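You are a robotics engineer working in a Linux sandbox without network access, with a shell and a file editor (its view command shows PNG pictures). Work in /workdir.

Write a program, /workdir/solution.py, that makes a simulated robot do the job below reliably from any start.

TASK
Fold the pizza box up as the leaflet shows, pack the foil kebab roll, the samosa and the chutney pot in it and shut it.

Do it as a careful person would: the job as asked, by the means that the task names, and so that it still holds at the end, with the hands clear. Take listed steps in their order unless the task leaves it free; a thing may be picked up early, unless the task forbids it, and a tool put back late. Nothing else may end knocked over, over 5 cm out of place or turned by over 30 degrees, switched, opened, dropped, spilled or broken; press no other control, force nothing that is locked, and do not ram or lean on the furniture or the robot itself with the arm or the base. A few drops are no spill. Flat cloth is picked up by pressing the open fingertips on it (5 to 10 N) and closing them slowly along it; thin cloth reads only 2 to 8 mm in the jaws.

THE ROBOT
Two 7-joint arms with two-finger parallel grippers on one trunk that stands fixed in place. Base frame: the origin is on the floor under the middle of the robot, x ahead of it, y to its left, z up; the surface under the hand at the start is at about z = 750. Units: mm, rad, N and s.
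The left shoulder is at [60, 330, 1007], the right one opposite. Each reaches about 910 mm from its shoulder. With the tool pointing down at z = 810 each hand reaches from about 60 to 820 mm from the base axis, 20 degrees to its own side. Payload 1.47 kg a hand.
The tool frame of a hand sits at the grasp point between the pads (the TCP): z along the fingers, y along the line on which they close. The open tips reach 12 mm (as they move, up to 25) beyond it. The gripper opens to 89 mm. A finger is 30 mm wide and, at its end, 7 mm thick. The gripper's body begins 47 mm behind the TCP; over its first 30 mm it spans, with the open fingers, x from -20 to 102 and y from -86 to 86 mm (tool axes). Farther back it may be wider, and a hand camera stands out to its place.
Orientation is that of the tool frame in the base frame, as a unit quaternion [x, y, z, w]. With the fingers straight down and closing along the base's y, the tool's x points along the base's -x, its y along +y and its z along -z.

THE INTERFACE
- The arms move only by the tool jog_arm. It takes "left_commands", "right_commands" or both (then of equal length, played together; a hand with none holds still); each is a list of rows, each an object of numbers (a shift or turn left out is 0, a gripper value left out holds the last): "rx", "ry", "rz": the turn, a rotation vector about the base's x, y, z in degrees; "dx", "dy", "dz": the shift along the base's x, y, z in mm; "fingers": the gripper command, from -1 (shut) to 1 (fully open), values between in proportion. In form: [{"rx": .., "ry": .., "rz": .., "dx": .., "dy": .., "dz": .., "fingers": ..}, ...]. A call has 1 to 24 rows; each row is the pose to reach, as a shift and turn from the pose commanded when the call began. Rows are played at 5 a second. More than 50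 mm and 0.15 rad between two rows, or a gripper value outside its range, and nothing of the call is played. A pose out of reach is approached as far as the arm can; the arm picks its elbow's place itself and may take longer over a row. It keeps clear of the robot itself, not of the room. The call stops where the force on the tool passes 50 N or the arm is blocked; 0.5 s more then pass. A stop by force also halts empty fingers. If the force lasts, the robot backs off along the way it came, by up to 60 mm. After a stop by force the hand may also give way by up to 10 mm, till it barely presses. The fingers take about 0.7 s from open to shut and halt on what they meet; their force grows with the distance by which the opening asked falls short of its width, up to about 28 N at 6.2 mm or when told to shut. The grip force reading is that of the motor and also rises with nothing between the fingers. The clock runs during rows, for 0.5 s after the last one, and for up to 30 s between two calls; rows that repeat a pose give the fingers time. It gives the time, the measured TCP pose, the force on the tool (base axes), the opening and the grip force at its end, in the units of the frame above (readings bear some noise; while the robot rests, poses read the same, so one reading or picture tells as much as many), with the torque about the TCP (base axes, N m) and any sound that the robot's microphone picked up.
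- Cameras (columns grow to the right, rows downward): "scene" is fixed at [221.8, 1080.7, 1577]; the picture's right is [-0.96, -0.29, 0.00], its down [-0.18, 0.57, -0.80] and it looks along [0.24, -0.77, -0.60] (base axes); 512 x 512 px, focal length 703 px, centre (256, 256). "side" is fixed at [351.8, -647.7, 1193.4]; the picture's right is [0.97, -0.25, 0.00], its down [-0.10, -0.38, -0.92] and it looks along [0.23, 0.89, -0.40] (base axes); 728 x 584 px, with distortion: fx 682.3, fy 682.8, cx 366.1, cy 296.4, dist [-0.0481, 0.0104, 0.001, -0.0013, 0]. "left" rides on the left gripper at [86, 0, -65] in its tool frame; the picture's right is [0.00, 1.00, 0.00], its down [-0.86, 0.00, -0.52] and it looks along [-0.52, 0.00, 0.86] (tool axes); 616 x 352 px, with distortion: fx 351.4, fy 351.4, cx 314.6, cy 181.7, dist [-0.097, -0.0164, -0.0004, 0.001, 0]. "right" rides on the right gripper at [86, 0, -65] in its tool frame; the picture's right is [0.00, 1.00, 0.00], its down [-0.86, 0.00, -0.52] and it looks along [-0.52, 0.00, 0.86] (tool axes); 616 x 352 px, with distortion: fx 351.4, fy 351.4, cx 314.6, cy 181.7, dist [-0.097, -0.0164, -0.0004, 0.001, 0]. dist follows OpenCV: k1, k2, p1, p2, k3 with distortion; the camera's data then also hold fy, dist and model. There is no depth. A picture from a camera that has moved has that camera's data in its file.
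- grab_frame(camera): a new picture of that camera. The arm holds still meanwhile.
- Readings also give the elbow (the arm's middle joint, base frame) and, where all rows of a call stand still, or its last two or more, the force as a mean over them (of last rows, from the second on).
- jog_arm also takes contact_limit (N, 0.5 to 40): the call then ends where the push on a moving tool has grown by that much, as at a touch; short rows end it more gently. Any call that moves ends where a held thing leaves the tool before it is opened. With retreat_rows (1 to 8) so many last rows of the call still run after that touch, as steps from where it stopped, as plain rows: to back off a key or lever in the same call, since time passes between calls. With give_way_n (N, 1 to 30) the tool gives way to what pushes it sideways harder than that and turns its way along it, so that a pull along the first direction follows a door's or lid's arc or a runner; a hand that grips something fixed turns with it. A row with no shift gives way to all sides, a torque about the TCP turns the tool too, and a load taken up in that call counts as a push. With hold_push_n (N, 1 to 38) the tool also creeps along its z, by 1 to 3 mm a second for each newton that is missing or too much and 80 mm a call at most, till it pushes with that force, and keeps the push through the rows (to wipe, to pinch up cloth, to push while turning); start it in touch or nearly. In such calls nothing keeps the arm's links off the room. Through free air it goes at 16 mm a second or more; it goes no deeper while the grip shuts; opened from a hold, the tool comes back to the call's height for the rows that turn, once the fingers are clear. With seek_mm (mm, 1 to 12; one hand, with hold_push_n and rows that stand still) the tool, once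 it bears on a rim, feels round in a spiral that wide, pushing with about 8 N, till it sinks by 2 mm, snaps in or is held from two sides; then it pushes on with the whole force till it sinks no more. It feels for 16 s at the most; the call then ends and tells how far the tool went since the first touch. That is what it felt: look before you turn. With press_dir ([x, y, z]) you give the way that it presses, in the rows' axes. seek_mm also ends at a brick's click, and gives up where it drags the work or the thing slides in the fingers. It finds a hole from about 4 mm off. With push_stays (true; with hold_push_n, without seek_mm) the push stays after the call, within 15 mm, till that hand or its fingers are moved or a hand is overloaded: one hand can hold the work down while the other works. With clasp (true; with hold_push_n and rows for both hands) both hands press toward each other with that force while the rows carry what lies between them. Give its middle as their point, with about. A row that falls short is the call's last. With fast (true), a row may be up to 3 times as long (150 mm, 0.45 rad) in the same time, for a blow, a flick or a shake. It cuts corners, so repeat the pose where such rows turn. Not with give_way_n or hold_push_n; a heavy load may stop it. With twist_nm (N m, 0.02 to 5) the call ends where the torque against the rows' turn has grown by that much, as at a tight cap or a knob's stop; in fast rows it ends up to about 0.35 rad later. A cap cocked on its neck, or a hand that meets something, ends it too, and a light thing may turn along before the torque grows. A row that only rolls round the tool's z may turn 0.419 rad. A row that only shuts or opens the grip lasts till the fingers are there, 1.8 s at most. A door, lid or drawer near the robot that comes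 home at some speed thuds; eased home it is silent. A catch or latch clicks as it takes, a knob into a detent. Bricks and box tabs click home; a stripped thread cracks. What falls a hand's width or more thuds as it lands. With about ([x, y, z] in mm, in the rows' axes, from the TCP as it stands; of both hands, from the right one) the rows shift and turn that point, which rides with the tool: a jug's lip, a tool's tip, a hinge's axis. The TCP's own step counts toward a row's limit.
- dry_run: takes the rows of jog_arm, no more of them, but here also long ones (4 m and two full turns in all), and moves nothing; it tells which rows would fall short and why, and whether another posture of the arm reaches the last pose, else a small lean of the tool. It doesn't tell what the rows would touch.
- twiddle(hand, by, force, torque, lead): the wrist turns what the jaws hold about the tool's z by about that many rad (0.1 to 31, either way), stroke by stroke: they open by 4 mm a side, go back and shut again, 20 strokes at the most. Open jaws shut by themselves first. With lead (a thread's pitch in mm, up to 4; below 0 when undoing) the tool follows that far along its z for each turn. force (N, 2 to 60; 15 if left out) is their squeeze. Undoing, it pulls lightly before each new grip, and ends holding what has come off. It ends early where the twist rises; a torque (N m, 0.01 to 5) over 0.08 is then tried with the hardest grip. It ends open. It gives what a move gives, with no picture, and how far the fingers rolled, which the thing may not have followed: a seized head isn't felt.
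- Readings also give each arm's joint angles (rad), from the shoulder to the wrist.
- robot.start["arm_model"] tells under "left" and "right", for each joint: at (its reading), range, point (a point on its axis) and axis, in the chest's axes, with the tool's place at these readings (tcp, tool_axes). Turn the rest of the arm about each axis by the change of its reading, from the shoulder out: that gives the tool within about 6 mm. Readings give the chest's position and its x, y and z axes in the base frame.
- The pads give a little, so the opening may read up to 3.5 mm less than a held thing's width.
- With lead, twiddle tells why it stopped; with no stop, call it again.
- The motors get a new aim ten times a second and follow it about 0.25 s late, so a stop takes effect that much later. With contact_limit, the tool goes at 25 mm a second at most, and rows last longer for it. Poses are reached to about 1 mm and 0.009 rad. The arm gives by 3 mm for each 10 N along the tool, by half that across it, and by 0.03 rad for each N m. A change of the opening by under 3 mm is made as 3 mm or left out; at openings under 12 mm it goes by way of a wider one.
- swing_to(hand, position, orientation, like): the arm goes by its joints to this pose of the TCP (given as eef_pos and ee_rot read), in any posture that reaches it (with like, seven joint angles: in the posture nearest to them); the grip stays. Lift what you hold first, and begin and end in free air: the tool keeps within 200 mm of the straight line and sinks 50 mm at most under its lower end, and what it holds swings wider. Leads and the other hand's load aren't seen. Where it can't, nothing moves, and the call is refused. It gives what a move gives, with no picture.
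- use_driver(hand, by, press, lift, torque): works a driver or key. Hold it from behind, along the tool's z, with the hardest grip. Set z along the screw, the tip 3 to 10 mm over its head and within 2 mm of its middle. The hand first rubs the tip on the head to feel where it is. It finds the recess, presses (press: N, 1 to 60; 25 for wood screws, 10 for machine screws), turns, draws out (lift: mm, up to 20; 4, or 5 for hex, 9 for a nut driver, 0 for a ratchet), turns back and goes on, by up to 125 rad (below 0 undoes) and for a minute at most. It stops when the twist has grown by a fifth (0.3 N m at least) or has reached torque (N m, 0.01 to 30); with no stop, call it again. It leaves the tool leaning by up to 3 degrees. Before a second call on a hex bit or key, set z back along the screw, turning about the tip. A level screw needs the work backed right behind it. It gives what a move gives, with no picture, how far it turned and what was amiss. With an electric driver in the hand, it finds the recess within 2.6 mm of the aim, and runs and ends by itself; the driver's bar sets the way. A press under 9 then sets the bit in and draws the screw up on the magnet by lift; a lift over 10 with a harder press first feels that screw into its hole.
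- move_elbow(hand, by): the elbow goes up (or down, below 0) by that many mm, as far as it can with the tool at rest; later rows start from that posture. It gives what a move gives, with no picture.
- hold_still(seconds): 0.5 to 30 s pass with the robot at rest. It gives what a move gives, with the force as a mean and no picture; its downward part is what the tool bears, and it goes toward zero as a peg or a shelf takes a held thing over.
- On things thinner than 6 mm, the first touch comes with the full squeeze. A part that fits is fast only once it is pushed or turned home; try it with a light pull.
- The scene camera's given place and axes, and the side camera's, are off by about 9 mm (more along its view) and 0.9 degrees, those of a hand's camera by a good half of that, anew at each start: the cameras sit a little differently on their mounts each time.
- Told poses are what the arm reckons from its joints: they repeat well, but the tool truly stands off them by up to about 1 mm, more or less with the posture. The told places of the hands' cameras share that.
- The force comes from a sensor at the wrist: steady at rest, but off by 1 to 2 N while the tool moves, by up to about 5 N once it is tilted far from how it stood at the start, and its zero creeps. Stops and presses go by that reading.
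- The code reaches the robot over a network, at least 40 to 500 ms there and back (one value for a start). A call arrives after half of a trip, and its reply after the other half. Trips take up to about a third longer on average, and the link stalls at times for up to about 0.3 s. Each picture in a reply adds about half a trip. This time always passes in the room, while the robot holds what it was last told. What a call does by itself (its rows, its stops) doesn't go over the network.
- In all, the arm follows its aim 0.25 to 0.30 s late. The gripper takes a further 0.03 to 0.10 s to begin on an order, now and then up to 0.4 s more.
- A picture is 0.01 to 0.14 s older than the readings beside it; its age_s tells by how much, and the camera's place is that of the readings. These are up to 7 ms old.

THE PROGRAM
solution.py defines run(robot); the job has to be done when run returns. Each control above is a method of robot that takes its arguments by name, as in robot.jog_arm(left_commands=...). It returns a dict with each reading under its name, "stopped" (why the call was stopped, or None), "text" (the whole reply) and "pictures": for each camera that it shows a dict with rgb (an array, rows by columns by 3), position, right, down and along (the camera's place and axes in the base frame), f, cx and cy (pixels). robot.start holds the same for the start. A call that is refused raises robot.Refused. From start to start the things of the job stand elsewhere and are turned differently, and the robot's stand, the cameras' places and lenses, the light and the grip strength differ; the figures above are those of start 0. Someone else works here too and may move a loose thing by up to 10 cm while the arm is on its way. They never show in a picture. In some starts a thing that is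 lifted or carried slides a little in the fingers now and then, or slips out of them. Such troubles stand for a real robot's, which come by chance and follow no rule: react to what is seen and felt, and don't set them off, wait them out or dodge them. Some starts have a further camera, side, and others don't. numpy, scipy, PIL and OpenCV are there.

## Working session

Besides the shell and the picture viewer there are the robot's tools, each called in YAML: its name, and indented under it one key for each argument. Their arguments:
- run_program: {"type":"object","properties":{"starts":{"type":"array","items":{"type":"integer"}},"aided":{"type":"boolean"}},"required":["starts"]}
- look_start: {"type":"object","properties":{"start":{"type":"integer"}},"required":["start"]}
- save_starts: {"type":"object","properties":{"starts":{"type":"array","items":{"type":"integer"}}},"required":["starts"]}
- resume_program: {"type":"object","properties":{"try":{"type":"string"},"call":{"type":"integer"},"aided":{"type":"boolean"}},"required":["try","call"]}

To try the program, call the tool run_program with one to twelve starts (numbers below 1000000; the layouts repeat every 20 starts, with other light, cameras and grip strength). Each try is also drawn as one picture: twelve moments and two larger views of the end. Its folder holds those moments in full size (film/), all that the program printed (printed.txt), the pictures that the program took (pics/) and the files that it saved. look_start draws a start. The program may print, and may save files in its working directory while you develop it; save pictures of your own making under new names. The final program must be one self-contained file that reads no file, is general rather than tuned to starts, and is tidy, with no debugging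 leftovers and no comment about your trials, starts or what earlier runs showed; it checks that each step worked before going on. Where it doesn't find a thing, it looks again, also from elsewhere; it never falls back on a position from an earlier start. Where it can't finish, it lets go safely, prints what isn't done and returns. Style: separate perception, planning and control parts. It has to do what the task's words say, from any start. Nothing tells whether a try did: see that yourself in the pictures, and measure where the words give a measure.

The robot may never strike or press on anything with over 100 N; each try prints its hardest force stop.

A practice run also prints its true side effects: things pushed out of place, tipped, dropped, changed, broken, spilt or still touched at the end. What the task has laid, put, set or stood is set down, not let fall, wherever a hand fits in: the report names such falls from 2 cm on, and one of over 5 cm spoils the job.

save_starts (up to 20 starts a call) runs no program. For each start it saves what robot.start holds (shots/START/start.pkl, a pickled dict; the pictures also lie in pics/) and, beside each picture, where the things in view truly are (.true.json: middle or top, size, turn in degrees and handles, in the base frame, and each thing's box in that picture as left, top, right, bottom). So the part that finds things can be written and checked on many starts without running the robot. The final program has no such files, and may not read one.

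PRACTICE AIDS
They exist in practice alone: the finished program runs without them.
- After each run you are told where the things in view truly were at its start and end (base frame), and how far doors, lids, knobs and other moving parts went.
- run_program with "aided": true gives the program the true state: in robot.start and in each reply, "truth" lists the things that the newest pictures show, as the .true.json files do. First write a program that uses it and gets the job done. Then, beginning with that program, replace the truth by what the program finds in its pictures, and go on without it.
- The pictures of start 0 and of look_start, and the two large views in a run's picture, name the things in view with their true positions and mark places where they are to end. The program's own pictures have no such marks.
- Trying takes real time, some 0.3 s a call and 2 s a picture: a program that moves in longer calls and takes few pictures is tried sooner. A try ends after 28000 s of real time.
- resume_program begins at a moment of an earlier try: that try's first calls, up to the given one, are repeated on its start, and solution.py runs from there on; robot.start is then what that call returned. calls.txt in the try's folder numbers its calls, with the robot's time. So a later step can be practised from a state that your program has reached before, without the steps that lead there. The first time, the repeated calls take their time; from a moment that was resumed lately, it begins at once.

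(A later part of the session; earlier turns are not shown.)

```bash
cd /workdir && grep -A60 'STEP stand the front' runs/054_start5/log.txt | cut -c1-260; grep DONE runs/054_start5/log.txt
```

```text
STEP stand the front wall up and roll it over call 170 cpu 8
  # 171 346.9 jog_ l [508.4 151.5 939.8] F[ 0.  -0.1 -0.3] g0.0/22.3 [[530.0, 176.0, 751.0] 11.0 ls=93 rs=86 lfe=5 rfe=91 lbe=4 rbe=90 wt=1]
  # 172 349.1 swin r [ 331.1 -269.8 1080. ] F[-0.4  0.1  0. ] g0.0/23.5 [[530.0, 176.0, 751.0] 11.0 ls=93 rs=86 lfe=5 rfe=91 lbe=4 rbe=90 wt=1]
  # 173 353.1 swin l [441.  157.9 944.1] F[0.1 0.1 0. ] g0.0/22.8 [[530.0, 176.0, 751.0] 11.0 ls=93 rs=86 lfe=5 rfe=91 lbe=4 rbe=90 wt=1]
FIT 28 q=1.00 err 1.7 -1.2 0.2 ls=93/92.7 lfe=86/4.7 lbe=86/4.0 rs=86/85.7 rfe=86/91.2 rbe=89/90.4
  # 175 354.8 jog_ l [441.1 158.4 943.9] F[ 0.2  0.  -0.1] g35.9/0.1 [[530.0, 176.0, 751.0] 11.0 ls=93 rs=86 lfe=5 rfe=91 lbe=4 rbe=90 wt=1]
  # 176 356.1 jog_ l [441.9 157.2 884.1] F[ 0.1  0.1 -0.2] g35.9/0.0 [[530.0, 176.0, 751.0] 11.0 ls=93 rs=86 lfe=5 rfe=91 lbe=4 rbe=90 wt=1]
  # 177 360.4 jog_ l [442.1 157.9 794.3] F[ 0.2  0.2 -0.3] g35.9/0.0 [[530.0, 176.0, 751.0] 11.0 ls=93 rs=86 lfe=5 rfe=91 lbe=4 rbe=90 wt=1]
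  # 178 361.8 jog_ l [442.1 157.8 794.3] F[-0.5 -0.1  0.2] g2.7/24.9 [[531.0, 176.0, 752.0] 11.0 ls=90 rs=86 lfe=5 rfe=91 lbe=4 rbe=90 wt=1]
  # 179 364.8 jog_ l [413.9 140.5 794.3] F[ 0.3  0.2 -0.3] g2.7/25.3 [[505.0, 142.0, 752.0] 0.0 ls=90 rs=86 lfe=5 rfe=91 lbe=4 rbe=90 wt=1]
  # 180 365.9 jog_ l [413.9 140.5 794.2] F[ 0.1  0.1 -0.3] g30.0/0.1 [[505.0, 142.0, 752.0] 0.0 ls=90 rs=86 lfe=5 rfe=91 lbe=4 rbe=90 wt=1]
  # 181 367.5 jog_ l [413.7 140.  944.5] F[ 0.  -0.2 -0.4] g30.0/0.1 [[505.0, 142.0, 752.0] 0.0 ls=90 rs=86 lfe=5 rfe=91 lbe=4 rbe=90 wt=1]
  # 182 368.8 jog_ l [413.8 140.  944.3] F[ 0.   0.1 -0.5] g0.0/22.5 [[505.0, 142.0, 752.0] 0.0 ls=90 rs=86 lfe=5 rfe=91 lbe=4 rbe=90 wt=1]
FIT 29 q=0.99 err 1.1 -1.9 -0.1 ls=92/89.9 lfe=86/4.6 lbe=86/4.0 rs=87/85.7 rfe=86/91.2 rbe=89/90.4
  # 184 372.5 swin l [ 330.5  329.7 1079.6] F[ 0.  -0.3 -0.2] g0.0/22.7 [[505.0, 142.0, 752.0] 0.0 ls=90 rs=86 lfe=5 rfe=91 lbe=4 rbe=90 wt=1]
  # 185 375.5 swin r [506.1 -89.3 944.1] F[-0.1  0.1  0.1] g0.0/23.0 [[505.0, 142.0, 752.0] 0.0 ls=90 rs=86 lfe=5 rfe=91 lbe=4 rbe=90 wt=1]
  # 186 377.6 swin l [506.4 153.2 947.4] F[ 0.1 -0.2 -0.1] g0.0/22.9 [[505.0, 142.0, 752.0] 0.0 ls=90 rs=86 lfe=5 rfe=91 lbe=4 rbe=90 wt=1]
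FIT 30 q=0.76 err -0.4 -0.9 -0.4 ls=92/89.9 lfe=86/4.6 lbe=86/4.0 rs=86/85.7 rfe=86/91.2 rbe=89/90.4
  # 188 379.4 jog_ l [504.9 153.8 874.2] F[-0.1 -0.3  0. ] g0.0/22.6 [[505.0, 142.0, 752.0] 0.0 ls=90 rs=86 lfe=5 rfe=91 lbe=4 rbe=90 wt=1]
  # 189 383.7 jog_ l [504.8 154.  783.6] F[-0.1 -0.1 -0.3] g0.0/22.4 [[505.0, 142.0, 752.0] 0.0 ls=90 rs=86 lfe=5 rfe=91 lbe=4 rbe=90 wt=1]
  # 190 386.5 jog_ l [503.4 154.9 780.9] F[ 0.  -2.4 27.9] g0.0/21.9 [[505.0, 142.0, 751.0] 0.0 ls=90 rs=86 lfe=5 rfe=91 lbe=4 rbe=90 wt=1]
FIT 31 q=0.79 err -0.5 -0.9 -0.3 ls=92/89.9 lfe=86/4.6 lbe=86/4.0 rs=85/85.7 rfe=86/91.2 rbe=89/90.4
  # 192 389.0 jog_ r [502.5 -86.6 870.7] F[0.  0.  0.1] g0.0/22.6 [[505.0, 142.0, 751.0] 0.0 ls=90 rs=86 lfe=5 rfe=91 lbe=4 rbe=90 wt=1]
  # 193 393.4 jog_ r [502.9 -86.5 780.3] F[-0.3  0.   0.4] g0.0/22.5 [[505.0, 142.0, 751.0] 0.0 ls=90 rs=86 lfe=4 rfe=91 lbe=4 rbe=90 wt=1]
  # 194 394.9 jog_ r [502.8 -86.5 774.2] F[-1.  -0.1  1.7] g0.0/21.7 [[505.0, 142.0, 751.0] 0.0 ls=90 rs=86 lfe=4 rfe=91 lbe=4 rbe=90 wt=1]
  # 195 395.8 jog_ r [502.9 -86.5 774.1] F[-2.5  0.4  6. ] g0.0/22.9 [[505.0, 142.0, 751.0] 0.0 ls=90 rs=86 lfe=4 rfe=91 lbe=4 rbe=90 wt=1]
  # 196 397.1 jog_ r [504.6 -80.1 774.2] F[-0.2 -5.1  6.8] g0.0/21.6 [[505.0, 142.0, 751.0] 0.0 ls=90 rs=86 lfe=4 rfe=91 lbe=4 rbe=90 wt=1]
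  # 197 398.5 jog_ r [504.6 -79.8 774.3] F[ -1.1 -11.8   4.6] g0.0/22.0 [[505.0, 142.0, 751.0] 0.0 ls=90 rs=86 lfe=4 rfe=91 lbe=4 rbe=90 wt=1]
  # 198 399.6 jog_ r [504.5 -79.6 774.2] F[ -0.7 -15.    3.5] g0.0/21.4 [[505.0, 142.0, 751.0] 0.0 ls=90 rs=86 lfe=4 rfe=91 lbe=4 rbe=90 wt=1]
  # 199 401.2 jog_ r [504.7 -76.9 783. ] F[ -0.4 -15.8   1. ] g0.0/21.9 [[505.0, 144.0, 751.0] 0.0 ls=90 rs=86 lfe=4 rfe=91 lbe=4 rbe=90 fw=2 wt=3 iw=3]
  # 200 402.7 jog_ r [504.8 -72.7 795.7] F[ -0.7 -16.4   3.8] g0.0/22.1 [[505.0, 145.0, 751.0] 0.0 ls=90 rs=86 lfe=4 rfe=91 lbe=4 rbe=90 wt=12 iw=12]
  # 201 404.0 jog_ r [505.1 -67.6 804. ] F[ -2.9 -19.3   8.5] g0.0/21.9 [[505.0, 145.0, 751.0] 0.0 ls=90 rs=86 lfe=4 rfe=91 lbe=4 rbe=90 wt=14 iw=20]
  # 202 405.1 jog_ r [505.1 -62.  811. ] F[ -1.4 -14.7   9.5] g0.0/21.5 [[505.0, 145.0, 751.0] 0.0 ls=90 rs=86 lfe=4 rfe=91 lbe=4 rbe=90 wt=14 iw=31]
  # 203 406.1 jog_ r [505.  -58.1 814. ] F[ -2.2 -15.1  12.7] g0.0/22.2 [[505.0, 145.0, 751.0] 0.0 ls=90 rs=86 lfe=4 rfe=91 lbe=4 rbe=90 wt=11 iw=40]
  # 204 408.0 jog_ r [504.1 -73.1 792.7] F[ 3.6 -6.7  2.3] g0.0/22.2 [[505.0, 145.0, 751.0] 0.0 ls=90 rs=86 lfe=4 rfe=91 lbe=4 rbe=90 wt=2 iw=21]
  # 205 410.4 jog_ r [502.8 -75.2 775.4] F[-0.1 -0.1  0.2] g0.0/22.7 [[505.0, 145.0, 751.0] 0.0 ls=90 rs=86 lfe=4 rfe=91 lbe=4 rbe=90 wt=1 iw=18]
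  # 206 411.7 jog_ r [503.4 -69.2 790.2] F[-1.  -2.7  0. ] g0.0/21.3 [[505.0, 145.0, 751.0] 0.0 ls=90 rs=86 lfe=4 rfe=91 lbe=4 rbe=90 fw=2 wt=5 iw=26]
  # 207 413.0 jog_ r [503.3 -63.4 803. ] F[-1.  -2.2 -0.8] g0.0/22.0 [[505.0, 145.0, 751.0] 0.0 ls=87 rs=86 lfe=5 rfe=91 lbe=4 rbe=90 fw=2 wt=9 iw=33]
  # 208 414.4 jog_ r [503.1 -55.6 816.9] F[-0.8 -3.  -1.3] g0.0/21.9 [[505.0, 145.0, 751.0] 0.0 ls=83 rs=86 lfe=5 rfe=91 lbe=4 rbe=90 fw=2 wt=12 iw=41]
  # 209 415.7 jog_ r [503.3 -42.7 831.5] F[-0.2 -0.2 -0.1] g0.0/22.8 [[505.0, 145.0, 751.0] 0.0 ls=82 rs=86 lfe=5 rfe=91 lbe=4 rbe=90 wt=-1 iw=18]
  # 210 417.2 jog_ r [503.  -26.2 844.6] F[-0.3 -0.1  0.1] g0.0/22.4 [[505.0, 145.0, 751.0] 0.0 ls=82 rs=86 lfe=5 rfe=91 lbe=4 rbe=90 wt=-1 iw=18]
  # 211 418.9 jog_ r [503.4  -5.5 855. ] F[-0.4 -0.4 -0.1] g0.0/22.7 [[505.0, 145.0, 751.0] 0.0 ls=82 rs=86 lfe=5 rfe=91 lbe=4 rbe=90 wt=-1 iw=18]
  # 212 420.6 jog_ r [504.1  17.6 861.4] F[-0.1 -0.3  0.2] g0.0/22.9 [[505.0, 145.0, 751.0] 0.0 ls=82 rs=86 lfe=5 rfe=91 lbe=4 rbe=90 wt=-1 iw=18]
  # 213 424.0 jog_ r [503.5  74.8 841.4] F[-0.3 -0.1  0.3] g0.0/22.7 [[505.0, 145.0, 751.0] 0.0 ls=82 rs=86 lfe=5 rfe=91 lbe=4 rbe=90 wt=-1 iw=18]
SETBACK the front wall did not come up with the finger line [1808, 1602, 1324] ['logged', 'roll_front', 'stand_front_up']
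FAILED stand the front wall up and roll it over [[505.0, 145.0, 751.0] 0.0 ls=82 rs=86 lfe=5 rfe=91 lbe=4 rbe=90 wt=-1 iw=18]
  # 214 426.0 jog_ l [505.4 154.5 805. ] F[ 0.   0.  -0.2] g0.0/22.7 [[505.0, 145.0, 751.0] 0.0 ls=82 rs=86 lfe=5 rfe=91 lbe=4 rbe=90 wt=-1 iw=18]
  # 215 427.6 jog_ l [504.8 153.9 940. ] F[ 0.7 -0.5  0.2] g0.0/22.9 [[505.0, 145.0, 751.0] 0.0 ls=82 rs=86 lfe=5 rfe=91 lbe=4 rbe=90 wt=-1 iw=18]
  # 216 429.0 jog_ r [504.2  74.4 940.8] F[-0.5 -2.5  1. ] g0.0/22.7 [[505.0, 145.0, 751.0] 0.0 ls=82 rs=86 lfe=5 rfe=91 lbe=4 rbe=90 wt=-1 iw=18]
  # 217 431.0 swin l [ 330.   329.8 1080.2] F[-0.7 -0.4 -0.2] g0.0/22.6 [[505.0, 145.0, 751.0] 0.0 ls=82 rs=86 lfe=5 rfe=91 lbe=4 rbe=90 wt=-1 iw=18]
  # 218 433.5 swin r [ 330.2 -270.4 1080.1] F[-0.3  0.2  0.4] g0.0/22.8 [[505.0, 145.0, 751.0] 0.0 ls=82 rs=86 lfe=5 rfe=91 lbe=4 rbe=90 wt=-1 iw=18]
DONE find the blank and the foods [[582.0, 154.0, 751.0] 32.0 ]
DONE fold the left side up [[583.0, 156.0, 751.0] 32.0 ls=92 lfe=-39 lbe=-39]
DONE fold the right side up [[504.0, 141.0, 751.0] 0.0 ls=90 rs=93 lfe=-39 rfe=-40 lbe=-38 rbe=-40]
DONE fold the back ears in [[528.0, 104.0, 751.0] -9.0 ls=92 rs=84 lfe=-38 rfe=-40 lbe=4 rbe=91]
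DONE fold the front ears in [[530.0, 176.0, 751.0] 11.0 ls=93 rs=86 lfe=5 rfe=91 lbe=4 rbe=90 wt=1]
```

```bash
cd /workdir && ls runs/054_start0 runs/054_start0/film; grep -A34 'STEP fold the back' runs/054_start5/log.txt | cut -c1-220; for s in 0 1 14; do grep -A12 'STEP fold the left' runs/054_start$s/log.txt | cut -c1-160 | grep ' l \['| tail -1; grep -A24 'STEP fold the left' runs/053_start$s/log.txt | cut -c1-160 | sed -n 9,22p;done
```

```text
runs/054_start0:
calls.txt
dev.pkl
film
film.png
log.txt
pics
printed.txt
solution.py

runs/054_start0/film:
00_0s.png
01_9s.png
02_16s.png
03_30s.png
04_35s.png
05_43s.png
06_52s.png
07_57s.png
08_63s.png
09_74s.png
10_82s.png
11_82s.png
STEP fold the back ears in call 97 cpu 5
  # 98 190.8 jog_ r [481.6 134.9 940.2] F[-0.1 -0.2 -0.4] g0.0/23.2 [[504.0, 141.0, 751.0] 0.0 ls=90 rs=93 lfe=-39 rfe=-40 lbe=-38 rbe=-40]
  # 99 193.6 swin l [ 330.   330.2 1079.7] F[0.1 0.  0. ] g0.0/23.3 [[504.0, 141.0, 751.0] 0.0 ls=90 rs=93 lfe=-39 rfe=-40 lbe=-38 rbe=-40]
  # 100 196.1 swin r [ 330.2 -270.1 1080.4] F[-0.2  0.5  0.1] g0.0/22.7 [[504.0, 141.0, 751.0] 0.0 ls=90 rs=93 lfe=-39 rfe=-40 lbe=-38 rbe=-40]
  # 101 198.5 swin l [613.  270.2 943.5] F[ 0.  -0.4 -1.1] g0.0/23.0 [[504.0, 141.0, 751.0] 0.0 ls=90 rs=93 lfe=-39 rfe=-40 lbe=-38 rbe=-40]
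  # 102 201.7 swin r [503.3 115.  947.7] F[-0.4  0.3 -0.4] g0.0/22.4 [[504.0, 141.0, 751.0] 0.0 ls=90 rs=93 lfe=-39 rfe=-40 lbe=-38 rbe=-40]
FIT 16 q=0.89 err -0.8 1.1 -0.0 ls=90/89.7 lfe=-37/-38.6 lbe=-40/-38.5 rs=93/93.3 rfe=-40/-40.5 rbe=-41/-40.4
  # 104 203.5 jog_ r [502.7 118.2 873.6] F[-0.2  0.2  0. ] g0.0/22.8 [[504.0, 141.0, 751.0] 0.0 ls=90 rs=93 lfe=-39 rfe=-40 lbe=-38 rbe=-40]
  # 105 208.7 jog_ r [502.4 118.  783.8] F[-0.3  0.3 -0.1] g0.0/22.9 [[504.0, 141.0, 751.0] 0.0 ls=90 rs=93 lfe=-39 rfe=-40 lbe=-38 rbe=-40]
  # 106 211.4 jog_ r [501.4 117.  780.3] F[ 0.9  2.1 15.4] g0.0/22.1 [[504.0, 141.0, 751.0] 0.0 ls=90 rs=93 lfe=-39 rfe=-40 lbe=-38 rbe=-40]
FIT 17 q=0.87 err -0.8 1.0 -0.0 ls=91/89.7 lfe=-37/-38.6 lbe=-40/-38.5 rs=95/93.3 rfe=-40/-40.5 rbe=-41/-40.4
  # 108 213.3 jog_ l [644.1 229.  873.7] F[ 0.2  0.  -0.1] g0.0/22.3 [[504.0, 141.0, 751.0] 0.0 ls=90 rs=93 lfe=-39 rfe=-40 lbe=-38 rbe=-40]
  # 109 217.7 jog_ l [643.7 228.8 783.6] F[ 0.1 -0.2  0. ] g0.0/23.1 [[504.0, 141.0, 751.0] 0.0 ls=90 rs=93 lfe=-39 rfe=-40 lbe=-38 rbe=-40]
  # 110 221.4 jog_ l [564.1 208.4 784.3] F[-0.5  0.9  1.4] g0.0/22.5 [[499.0, 140.0, 751.0] 2.0 ls=90 rs=84 lfe=-38 rfe=-40 lbe=-38 rbe=161]
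  # 111 224.6 hold [[499.0, 140.0, 751.0] 2.0 ls=90 rs=84 lfe=-38 rfe=-40 lbe=-38 rbe=160]
  # 112 226.5 jog_ l [555.2 244.3 783.9] F[-0.1  0.4 -0.3] g0.0/22.9 [[499.0, 140.0, 751.0] 2.0 ls=90 rs=83 lfe=-38 rfe=-40 lbe=-38 rbe=106]
  # 113 229.1 jog_ l [567.5 265.4 784. ] F[ 0.2  0.1 -0.3] g0.0/22.4 [[500.0, 140.0, 751.0] 2.0 ls=90 rs=83 lfe=-38 rfe=-40 lbe=-38 rbe=91]
  # 114 230.2 jog_ l [566.6 265.9 860.5] F[ 0.2 -0.1 -0.4] g0.0/22.6 [[500.0, 140.0, 751.0] 2.0 ls=90 rs=83 lfe=-38 rfe=-40 lbe=-38 rbe=91]
  # 115 231.5 jog_ l [611.8 272.  944.5] F[-0.1  0.1 -0.5] g0.0/22.4 [[500.0, 140.0, 751.0] 2.0 ls=90 rs=83 lfe=-38 rfe=-40 lbe=-38 rbe=91]
FIT 18 q=0.88 err -0.0 0.5 -0.1 ls=90/89.7 lfe=-37/-38.5 lbe=-40/-38.5 rs=95/82.8 rfe=-40/-40.2 rbe=86/91.3
FIT 18 q=0.89 err 0.1 0.5 -0.0 ls=89/89.7 lfe=-37/-38.5 lbe=-40/-38.5 rs=95/82.8 rfe=-40/-40.2 rbe=86/91.3
  # 117 234.2 jog_ l [385.2 266.6 944.5] F[-0.3  0.3 -0.4] g0.0/22.9 [[500.0, 140.0, 751.0] 2.0 ls=90 rs=83 lfe=-38 rfe=-40 lbe=-38 rbe=91]
FIT 19 q=0.92 err 1.4 -1.3 0.1 ls=91/89.7 lfe=-37/-38.5 lbe=-40/-38.5 rs=83/82.8 rfe=-40/-40.2 rbe=86/91.3
  # 119 236.1 jog_ l [356.2 221.1 873.6] F[ 0.4 -0.4 -0.5] g0.0/22.6 [[500.0, 140.0, 751.0] 2.0 ls=90 rs=83 lfe=-38 rfe=-40 lbe=-38 rbe=91]
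  # 120 240.4 jog_ l [356.1 221.2 783.6] F[ 0.   0.  -0.4] g0.0/22.7 [[500.0, 140.0, 751.0] 2.0 ls=90 rs=83 lfe=-38 rfe=-40 lbe=-38 rbe=91]
  # 121 244.1 jog_ l [437.1 213.2 782.1] F[-3.4 19.3  2.6] g0.0/22.7 [[527.0, 99.0, 752.0] -6.0 ls=99 rs=84 lfe=-38 rfe=-40 lbe=22 rbe=91 fw=1 bw=-2 l=2]
  # 122 247.3 hold [[527.0, 99.0, 752.0] -6.0 ls=99 rs=84 lfe=-38 rfe=-40 lbe=22 rbe=91 fw=1 bw=-2 l=2]
  # 123 249.2 jog_ l [443.8 239.2 783.8] F[ 0.   0.1 -0.3] g0.0/22.7 [[529.0, 103.0, 751.0] -9.0 ls=93 rs=84 lfe=-38 rfe=-40 lbe=5 rbe=91]
  # 124 251.8 jog_ l [431.1 260.  783.4] F[ 0.1  0.1 -0.3] g0.0/22.3 [[529.0, 103.0, 751.0] -9.0 ls=93 rs=84 lfe=-38 rfe=-40 lbe=4 rbe=91]
  # 125 252.9 jog_ l [430.5 259.7 860.6] F[ 0.1  0.3 -0.7] g0.0/22.1 [[529.0, 103.0, 751.0] -9.0 ls=93 rs=84 lfe=-38 rfe=-40 lbe=4 rbe=91]
  # 126 254.3 jog_ l [386.5 264.  944.9] F[0.8 0.9 0. ] g0.0/23.2 [[529.0, 103.0, 751.0] -9.0 ls=93 rs=84 lfe=-38 rfe=-40 lbe=4 rbe=91]
FIT 20 q=0.02 err -33.3 35.3 12.1 ls=91/92.6 lfe=-37/-38.4 lbe=86/4.5 rs=84/83.7 rfe=-40/-40.4 rbe=86/90.8
FIT 20 q=0.89 err 1.2 -1.9 0.1 ls=91/92.6 lfe=-37/-38.4 lbe=86/4.5 rs=83/83.7 rfe=-40/-40.4 rbe=86/90.8
FIT 20 q=0.89 err 1.2 -1.9 0.1 ls=91/92.6 lfe=-37/-38.4 lbe=86/4.5 rs=83/83.7 rfe=-40/-40.4 rbe=86/90.8
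  # 128 257.0 jog_ r [503.3 119.9 807.3] F[-0.3  0.4 -0.4] g0.0/22.5 [[528.0, 104.0, 751.0] -9.0 ls=92 rs=84 lfe=-38 rfe=-40 lbe=4 rbe=91]
  # 23 54.5 jog_ l [519.9  57.7 780.8] F[ 4.  -2.9 27.3] g0.0/21.8 [[503.0, 51.0, 751.0] 15.0 ]
  # 23 54.8 jog_ l [520.2  58.  780.8] F[ 4.8 -2.2 28.6] g0.0/22.1 [[503.0, 51.0, 751.0] 15.0 ]
FIT 9 q=0.75 err 0.8 -1.1 0.1
  # 25 57.0 jog_ r [344.5   1.2 870.1] F[-0.4  0.  -0.1] g0.0/22.4 [[503.0, 51.0, 751.0] 15.0 ]
  # 26 61.4 jog_ r [345.    1.3 779.9] F[-0.3  0.4 -0.2] g0.0/22.8 [[503.0, 51.0, 751.0] 15.0 ]
  # 27 63.1 jog_ r [345.2   1.7 774.5] F[-0.5 -0.3  2.6] g0.0/22.8 [[503.0, 51.0, 751.0] 15.0 ]
  # 28 64.5 jog_ r [351.7   3.2 774.4] F[-4.7 -2.   4.5] g0.0/21.9 [[503.0, 51.0, 751.0] 15.0 ]
  # 29 66.0 jog_ r [352.    3.3 774.5] F[-17.1  -7.   14.2] g0.0/22.3 [[503.0, 51.0, 751.0] 15.0 ]
  # 30 67.8 jog_ r [352.7   3.4 782.6] F[-13.   -0.6  -1.5] g0.0/22.0 [[503.0, 51.0, 751.0] 15.0 ls=9]
  # 31 69.5 jog_ r [356.    4.5 793.1] F[-18.1  -5.2   0.8] g0.0/21.6 [[504.0, 51.0, 751.0] 15.0 ls=20]
  # 32 71.2 jog_ r [363.5   6.3 807. ] F[-20.2  -7.6   9.8] g0.0/22.1 [[504.0, 51.0, 751.0] 15.0 ls=38]
  # 33 72.8 jog_ r [357.1   3.  795.9] F[-4.4  0.   0.4] g0.0/21.9 [[504.0, 51.0, 751.0] 15.0 ls=23]
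  # 34 75.6 jog_ r [354.    4.2 775.5] F[-2.9  0.1  0.6] g0.0/22.1 [[504.0, 51.0, 751.0] 15.0 ls=14]
  # 35 78.4 jog_ r [375.9   9.7 808.3] F[-6.4 -3.2  2.4] g0.0/21.9 [[504.0, 51.0, 751.0] 15.0 ls=58]
  # 36 81.1 jog_ r [430.9  24.8 809.4] F[-4.  -1.4  0.9] g0.0/21.5 [[504.0, 51.0, 751.0] 15.0 ls=132]
  # 23 50.5 jog_ l [395.6  54.1 780.5] F[ 2.8 -2.3 26.3] g0.0/19.0 [[376.0, 47.0, 751.0] 10.0 ]
  # 23 50.5 jog_ l [395.5  53.6 780.7] F[ 2.9 -3.  28.3] g0.0/18.9 [[376.0, 47.0, 751.0] 10.0 ]
FIT 9 q=0.97 err 1.5 0.7 0.4
  # 25 52.3 jog_ r [214.7  13.4 870.7] F[-0.2  0.1  0.3] g0.0/16.4 [[376.0, 47.0, 751.0] 10.0 ]
  # 26 56.6 jog_ r [214.8  13.1 780.1] F[ 0.1  0.2 -0.1] g0.0/16.2 [[376.0, 47.0, 751.0] 10.0 ]
  # 27 58.1 jog_ r [214.7  12.7 773.2] F[-0.2 -0.3  0. ] g0.0/16.7 [[376.0, 47.0, 751.0] 10.0 ]
  # 28 59.0 jog_ r [214.5  12.8 772.3] F[0.1 0.  0.1] g0.0/15.8 [[376.0, 47.0, 751.0] 10.0 ]
  # 29 60.3 jog_ r [220.   14.3 771.3] F[-7.2 -1.8  3.1] g0.0/19.4 [[376.0, 47.0, 751.0] 10.0 ]
  # 30 61.4 jog_ r [219.9  14.5 770.6] F[-16.3  -3.6   7.8] g0.0/19.1 [[376.0, 47.0, 751.0] 10.0 ]
  # 31 62.9 jog_ r [222.4  14.1 779.6] F[-15.3  -0.6  -0.1] g0.0/18.7 [[377.0, 47.0, 751.0] 11.0 ls=10]
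  # 32 64.4 jog_ r [226.5  15.  792.1] F[-18.8  -4.1   2. ] g0.0/19.2 [[378.0, 47.0, 751.0] 11.0 ls=24]
  # 33 65.7 jog_ r [232.9  16.2 803.7] F[-16.9  -5.5   7.3] g0.0/18.8 [[378.0, 47.0, 751.0] 11.0 ls=39]
  # 34 67.2 jog_ r [226.3  15.1 791.8] F[-5.6 -1.1  0.7] g0.0/19.4 [[378.0, 47.0, 751.0] 11.0 ls=25]
  # 35 69.7 jog_ r [223.7  14.6 773.3] F[-0.1  0.1  0. ] g0.0/16.3 [[378.0, 47.0, 751.0] 11.0 ls=16]
  # 36 72.5 jog_ r [244.8  18.3 806.7] F[-6.3 -2.5  1.9] g0.0/18.8 [[378.0, 47.0, 751.0] 11.0 ls=57]
  # 23 50.6 jog_ l [ 454.7 -123.7  780.4] F[ 3.9 -3.2 27.4] g0.0/21.7 [[439.0, -134.0, 751.0] 19.0 ]
  # 23 52.4 jog_ l [ 455.2 -123.8  780.4] F[ 6.1 -2.3 28.8] g0.0/21.7 [[439.0, -134.0, 751.0] 19.0 ]
FIT 9 q=0.85 err 0.3 0.3 0.0
  # 25 54.3 jog_ r [ 283.8 -192.4  870.5] F[ 0.1 -0.1  0.3] g0.0/22.7 [[439.0, -134.0, 751.0] 19.0 ]
  # 26 58.8 jog_ r [ 283.8 -192.1  780.6] F[ 0.   0.  -0.2] g0.0/22.8 [[439.0, -134.0, 751.0] 19.0 ]
  # 27 60.4 jog_ r [ 284.1 -192.1  774. ] F[-1.4 -0.5  3. ] g0.0/23.2 [[439.0, -134.0, 751.0] 19.0 ]
  # 28 61.8 jog_ r [ 289.8 -190.6  774.3] F[-7.8 -3.5  8.2] g0.0/22.1 [[439.0, -134.0, 751.0] 19.0 ]
  # 29 63.0 jog_ r [ 290.2 -190.5  774.5] F[-19.8  -4.7  15.7] g0.0/22.1 [[439.0, -134.0, 751.0] 19.0 ]
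  # 30 64.8 jog_ r [ 291.4 -190.2  785.1] F[-10.6  -3.3  -2.6] g0.0/22.2 [[439.0, -134.0, 751.0] 19.0 ls=12]
  # 31 66.2 jog_ r [ 294.  -189.4  792. ] F[-18.6  -5.9   0.3] g0.0/22.0 [[439.0, -134.0, 751.0] 19.0 ls=19]
  # 32 67.9 jog_ r [ 300.2 -187.5  804.7] F[-21.2  -7.2   8.3] g0.0/22.8 [[440.0, -134.0, 751.0] 19.0 ls=34]
  # 33 69.5 jog_ r [ 294.9 -188.2  796.4] F[-3.  -1.2 -0.2] g0.0/22.0 [[440.0, -134.0, 751.0] 19.0 ls=22]
  # 34 72.1 jog_ r [ 292.2 -189.8  774.6] F[-4.  -1.4  0.6] g0.0/21.9 [[440.0, -134.0, 751.0] 19.0 ls=12]
  # 35 74.9 jog_ r [ 314.7 -182.   807.9] F[-6.4 -3.6  2.9] g0.0/22.4 [[440.0, -134.0, 751.0] 19.0 ls=59]
  # 36 77.5 jog_ r [ 368.4 -163.7  808.9] F[-3.3 -1.5  0.5] g0.0/21.9 [[440.0, -133.0, 751.0] 19.0 ls=133]
```

```bash
cd /workdir && sed -n 22,34p runs/054_start0/calls.txt | cut -c1-300; grep -n -A4 'def ear_spot' runs/053_start0/solution.py | cut -c1-170; grep -n 'sx \* x, sy \* y' runs/053_start0/solution.py; ls runs/054_start0/pics | head -5
```

```text
22 51.6 s jog_arm
23 54.5 s jog_arm
24 54.8 s grab_frame
25 57.3 s jog_arm
26 61.8 s jog_arm
27 63.4 s jog_arm
28 64.9 s jog_arm
29 66.2 s jog_arm
30 67.2 s jog_arm
31 68.9 s jog_arm
32 70.3 s jog_arm
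33 71.9 s jog_arm
34 74.3 s jog_arm
769:def ear_spot(side, end, angle, clear=0.0):
770-    """Where a finger stands against the outer face of an ear that is turned by this angle."""
771-    along, outward = vec(-sin(angle), cos(angle)), vec(cos(angle), sin(angle))
772-    x, y = vec(94, EAR_HINGE) + 34 * along + (np.abs(outward) @ (14, BLADE) + CARD / 2 + clear) * outward
773-    sx, sy = -SIDE[side], 1 if end == "back" else -1
142:                f"{name} side", (sx * 119, sy * EAR_HINGE), (0, sy), [(sx * x, sy * y) for x, y in ear])
774:    return Spot(OTHER[END_PINS[end].hand], (sx * x, sy * y, 22), 90 * sy)
000_left.json
000_left.png
000_right.json
000_right.png
000_scene.json
```

```bash
cd /workdir && cat > solution.py <<'E'
import numpy as np
def run(robot):
    s=robot.start
    print(s['left_ft_force'],s['left_eef_pos'],s['right_ft_force'])
    for i in range(3):
        r=robot.hold_still(seconds=0.5); print('hold',r['left_ft_force'],r['left_eef_pos'],r['right_ft_force'])
    for i in range(16):
        r=robot.jog_arm(right_commands=[dict(dx=0.55,dy=0.2,dz=1.1)])
        t={x['name']:x for x in r['truth']['things']} if isinstance(r['truth'],dict) else {x['name']:x for x in r['truth']}
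        print(r['left_ft_force'],r['left_eef_pos'],r['right_ft_force'],r['right_eef_pos'],t.get('pizza box left side',{}).get('now'),t['pizza box']['centre'],r['stopped'])
        if r['stopped']: break
E
```

```text
(no output)
```

resume_program:
  try: "054_start0"
  call: 31
  aided: true

```text
start 0: the program ran to its end; ended at 78 s after 7 calls; force stops 1, the hardest at 50 N; side effects: pizza box is still touched; picture: runs/055_start0/film.png
truly, at the start (base frame, mm): pizza box middle [503.0, 51.0, 751.0], turned 15.0 degrees; foil kebab roll middle [725.0, 146.0, 764.0], turned -95.0 degrees; pizza box inside top [503.0, 52.0, 753.0], turned 15.0 degrees; samosa middle [682.0, 258.0, 764.0], turned 103.0 degrees; chutney pot middle [718.0, -86.0, 764.0], turned -30.0 degrees; toothpick holder middle [429.0, -161.0, 764.0], turned -46.0 degrees; holder cap middle [405.0, -184.0, 764.0], turned -49.0 degrees; pizza box left front ear middle [421.0, -98.0, 751.0], turned to -0.0 degrees (shut 90.0, open 0.0); pizza box inner wall middle [551.0, -126.0, 751.0], turned to -0.0 degrees (shut 90.0, open 0.0); pizza box wall top middle [543.0, -97.0, 751.0], turned to -0.0 degrees (shut 90.0, open 0.0); pizza box front wall middle [535.0, -68.0, 751.0], turned to -0.0 degrees (shut 90.0, open 0.0); curry plate middle [446.0, -317.0, 764.0], turned -50.0 degrees; peach saucer middle [595.0, -195.0, 761.0], turned -90.0 degrees; jug lid middle [632.0, -402.0, 970.0], turned 28.0 degrees; pizza box left side middle [389.0, 20.0, 751.0], turned to 0.0 degrees (shut 90.0, open 0.0); pizza box left lid wing middle [336.0, 259.0, 751.0], turned to 0.0 degrees (shut 90.0, open 0.0)
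truly, at the end (base frame, mm): pizza box middle [507.0, 53.0, 751.0], turned 15.0 degrees; foil kebab roll middle [725.0, 146.0, 764.0], turned -95.0 degrees; pizza box inside top [506.0, 54.0, 753.0], turned 15.0 degrees; samosa middle [682.0, 258.0, 764.0], turned 103.0 degrees; chutney pot middle [718.0, -86.0, 764.0], turned -30.0 degrees; pizza box left side middle [393.0, 21.0, 752.0], turned to 0.0 degrees (shut 90.0, open 0.0); pizza box right side middle [620.0, 84.0, 752.0], turned to 0.1 degrees (shut 90.0, open 0.0); pizza box back wall middle [474.0, 171.0, 752.0], turned to 0.1 degrees (shut 90.0, open 0.0); pizza box left front ear middle [425.0, -97.0, 752.0], turned to -0.0 degrees (shut 90.0, open 0.0); pizza box front wall middle [539.0, -66.0, 752.0], turned to 0.1 degrees (shut 90.0, open 0.0); pizza box left back ear middle [360.0, 139.0, 752.0], turned to 0.0 degrees (shut 90.0, open 0.0); pizza box wall top middle [547.0, -95.0, 752.0], turned to -0.0 degrees (shut 90.0, open 0.0); pizza box right back ear middle [588.0, 202.0, 752.0], turned to 0.1 degrees (shut 90.0, open 0.0); pizza box right front ear middle [653.0, -34.0, 752.0], turned to -0.0 degrees (shut 90.0, open 0.0); toothpick holder middle [429.0, -161.0, 764.0], turned -46.0 degrees; pizza box inner wall middle [555.0, -123.0, 752.0], turned to -0.0 degrees (shut 90.0, open 0.0)
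truly, parts that move: pizza box left front ear turns from 90 (shut) to 0 (open) degrees: -0 at the start, -0 to -0 on the way, -0 at the end; pizza box inner wall turns from 90 (shut) to 0 (open) degrees: -0 at the start, -0 to -0 on the way, -0 at the end; pizza box wall top turns from 90 (shut) to 0 (open) degrees: -0 at the start, -0 to -0 on the way, -0 at the end; pizza box front wall turns from 90 (shut) to 0 (open) degrees: -0 at the start, -0 to 0.1 on the way, 0.1 at the end; pizza box left side turns from 90 (shut) to 0 (open) degrees: 0 at the start, 0 to 12.7 on the way, 0 at the end; pizza box left lid wing turns from 90 (shut) to 0 (open) degrees: 0 at the start, 0 to 0 on the way, 0 at the end; pizza box left back ear turns from 90 (shut) to 0 (open) degrees: 0 at the start, 0 to 0 on the way, 0 at the end; pizza box lid turns from 90 (shut) to 0 (open) degrees: 0 at the start, 0 to 0 on the way, 0 at the end
[4.5, -2.8, 26.7] [519.7, 58.1, 781.0] [-15.6, -3.6, -0.9]
hold [4.9, -2.7, 26.8] [519.9, 58.2, 781.0] [-15.4, -3.4, -0.9]
hold [5.0, -2.8, 26.6] [520.0, 58.3, 781.0] [-15.0, -3.3, -1.2]
hold [5.2, -2.7, 26.6] [520.1, 58.4, 781.0] [-15.0, -3.2, -1.2]
[5.3, -2.6, 26.4] [520.2, 58.4, 781.0] [-16.1, -3.8, -1.2] [353.6, 4.5, 784.4] 10.4 [504.0, 51.0, 751.0] None
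[5.7, -2.8, 26.0] [520.5, 58.5, 781.0] [-16.3, -3.8, -1.3] [354.1, 4.3, 785.3] 11.5 [504.0, 51.0, 751.0] None
[5.7, -2.6, 26.0] [520.6, 58.6, 781.0] [-16.3, -3.7, -1.3] [354.3, 4.5, 786.4] 12.7 [504.0, 51.0, 751.0] None
[-1.5, 0.9, 2.9] [521.2, 59.6, 781.7] [0.6, -0.1, 0.2] [356.4, 5.5, 787.3] 0.0 [507.0, 53.0, 751.0] stopped in row 1 (left hand): the force on the tool passed its limit at 50 N (the readings are from after the stop); the commanded pose is now the measured one
```

```bash
cd /workdir && cat > solution.py <<'E'
import numpy as np
def show(tag,r):
    t={x['name']:x for x in r['truth']['things']} if isinstance(r['truth'],dict) else {x['name']:x for x in r['truth']}
    print(tag,r['left_ft_force'],r['left_eef_pos'],r['right_ft_force'],r['right_eef_pos'],t.get('pizza box left side',{}).get('now'),(r['stopped'] or '')[:40])
def run(robot):
    show('push',robot.jog_arm(right_commands=[dict(dx=1.0,dy=0.27,dz=0.3)]))
    for i in range(12):
        r=robot.jog_arm(right_commands=[dict(dx=0.5,dy=0.15,dz=1.0)]); show(i,r)
        if r['stopped']: break
E
```

```text
(no output)
```

resume_program:
  try: "054_start0"
  call: 31
  aided: true

```text
start 0: the program ran to its end; ended at 83 s after 13 calls; force stops 0; side effects: pizza box is still touched; pizza box left side is still touched; picture: runs/056_start0/film.png
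truly, at the start (base frame, mm): pizza box middle [503.0, 51.0, 751.0], turned 15.0 degrees; foil kebab roll middle [725.0, 146.0, 764.0], turned -95.0 degrees; pizza box inside top [503.0, 52.0, 753.0], turned 15.0 degrees; samosa middle [682.0, 258.0, 764.0], turned 103.0 degrees; chutney pot middle [718.0, -86.0, 764.0], turned -30.0 degrees; toothpick holder middle [429.0, -161.0, 764.0], turned -46.0 degrees; holder cap middle [405.0, -184.0, 764.0], turned -49.0 degrees; pizza box left front ear middle [421.0, -98.0, 751.0], turned to -0.0 degrees (shut 90.0, open 0.0); pizza box inner wall middle [551.0, -126.0, 751.0], turned to -0.0 degrees (shut 90.0, open 0.0); pizza box wall top middle [543.0, -97.0, 751.0], turned to -0.0 degrees (shut 90.0, open 0.0); pizza box front wall middle [535.0, -68.0, 751.0], turned to -0.0 degrees (shut 90.0, open 0.0); curry plate middle [446.0, -317.0, 764.0], turned -50.0 degrees; peach saucer middle [595.0, -195.0, 761.0], turned -90.0 degrees; jug lid middle [632.0, -402.0, 970.0], turned 28.0 degrees; pizza box left side middle [389.0, 20.0, 751.0], turned to 0.0 degrees (shut 90.0, open 0.0); pizza box left lid wing middle [336.0, 259.0, 751.0], turned to 0.0 degrees (shut 90.0, open 0.0)
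truly, at the end (base frame, mm): pizza box middle [506.0, 52.0, 751.0], turned 15.0 degrees; foil kebab roll middle [725.0, 146.0, 764.0], turned -95.0 degrees; pizza box inside top [506.0, 54.0, 753.0], turned 15.0 degrees; samosa middle [682.0, 258.0, 764.0], turned 103.0 degrees; chutney pot middle [718.0, -86.0, 764.0], turned -30.0 degrees; pizza box left side middle [394.0, 22.0, 762.0], turned to 24.0 degrees (shut 90.0, open 0.0); pizza box right side middle [620.0, 84.0, 752.0], turned to 0.1 degrees (shut 90.0, open 0.0); pizza box back wall middle [473.0, 171.0, 751.0], turned to 0.0 degrees (shut 90.0, open 0.0); pizza box left front ear middle [427.0, -97.0, 762.0], turned to -0.0 degrees (shut 90.0, open 0.0); pizza box front wall middle [539.0, -67.0, 752.0], turned to 0.1 degrees (shut 90.0, open 0.0); pizza box left back ear middle [362.0, 140.0, 762.0], turned to 0.0 degrees (shut 90.0, open 0.0); pizza box right back ear middle [587.0, 202.0, 752.0], turned to 0.1 degrees (shut 90.0, open 0.0); pizza box wall top middle [547.0, -95.0, 752.0], turned to -0.0 degrees (shut 90.0, open 0.0); pizza box right front ear middle [652.0, -34.0, 752.0], turned to 0.1 degrees (shut 90.0, open 0.0); toothpick holder middle [429.0, -161.0, 764.0], turned -46.0 degrees; pizza box inner wall middle [555.0, -124.0, 752.0], turned to -0.0 degrees (shut 90.0, open 0.0)
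truly, parts that move: pizza box left front ear turns from 90 (shut) to 0 (open) degrees: -0 at the start, -0 to -0 on the way, -0 at the end; pizza box inner wall turns from 90 (shut) to 0 (open) degrees: -0 at the start, -0 to -0 on the way, -0 at the end; pizza box wall top turns from 90 (shut) to 0 (open) degrees: -0 at the start, -0 to -0 on the way, -0 at the end; pizza box front wall turns from 90 (shut) to 0 (open) degrees: -0 at the start, -0 to 0.1 on the way, 0.1 at the end; pizza box left side turns from 90 (shut) to 0 (open) degrees: 0 at the start, 0 to 24 on the way, 24 at the end; pizza box left lid wing turns from 90 (shut) to 0 (open) degrees: 0 at the start, 0 to 0 on the way, 0 at the end; pizza box right side turns from 90 (shut) to 0 (open) degrees: 0 at the start, 0 to 0.1 on the way, 0.1 at the end; pizza box back wall turns from 90 (shut) to 0 (open) degrees: 0 at the start, 0 to 0 on the way, 0 at the end
push [5.4, -1.8, 26.9] [520.7, 58.8, 780.9] [-15.7, -3.8, -0.9] [354.2, 4.5, 784.6] 10.3 
0 [5.7, -2.2, 26.2] [520.8, 58.9, 780.9] [-15.9, -3.9, -0.9] [354.3, 4.5, 784.6] 10.3 
1 [6.0, -2.2, 26.2] [520.9, 59.0, 780.9] [-16.3, -4.1, -1.2] [354.8, 4.8, 785.6] 11.6 
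2 [6.2, -2.1, 25.8] [521.0, 59.0, 780.9] [-16.0, -3.8, -1.3] [355.2, 4.8, 786.6] 12.8 
3 [6.3, -2.1, 26.0] [521.1, 59.1, 780.9] [-16.4, -4.1, -1.5] [355.5, 4.9, 787.4] 13.7 
4 [7.3, -2.3, 25.5] [521.2, 59.1, 781.0] [-16.2, -3.7, -1.2] [356.3, 5.1, 788.7] 15.0 
5 [6.9, -2.0, 25.6] [521.3, 59.1, 781.0] [-16.5, -3.9, -0.9] [356.6, 4.9, 789.3] 15.9 
6 [7.1, -1.9, 25.6] [521.4, 59.2, 781.0] [-18.0, -5.0, -0.4] [356.8, 5.0, 790.2] 16.9 
7 [7.2, -1.8, 25.5] [521.5, 59.3, 781.0] [-18.4, -4.9, -0.1] [357.3, 5.6, 791.6] 18.3 
8 [7.3, -1.6, 25.6] [521.6, 59.4, 781.0] [-18.0, -5.2, 1.1] [357.8, 5.8, 792.7] 19.6 
9 [7.5, -1.6, 25.6] [521.7, 59.4, 781.0] [-18.2, -5.5, 1.8] [358.3, 5.8, 793.9] 21.1 
10 [7.7, -1.7, 25.4] [521.8, 59.5, 781.0] [-18.3, -5.4, 2.0] [358.8, 6.0, 795.5] 22.8 
11 [7.8, -1.7, 25.1] [521.9, 59.5, 781.0] [-17.5, -5.0, 2.2] [359.6, 5.9, 796.3] 24.0
```

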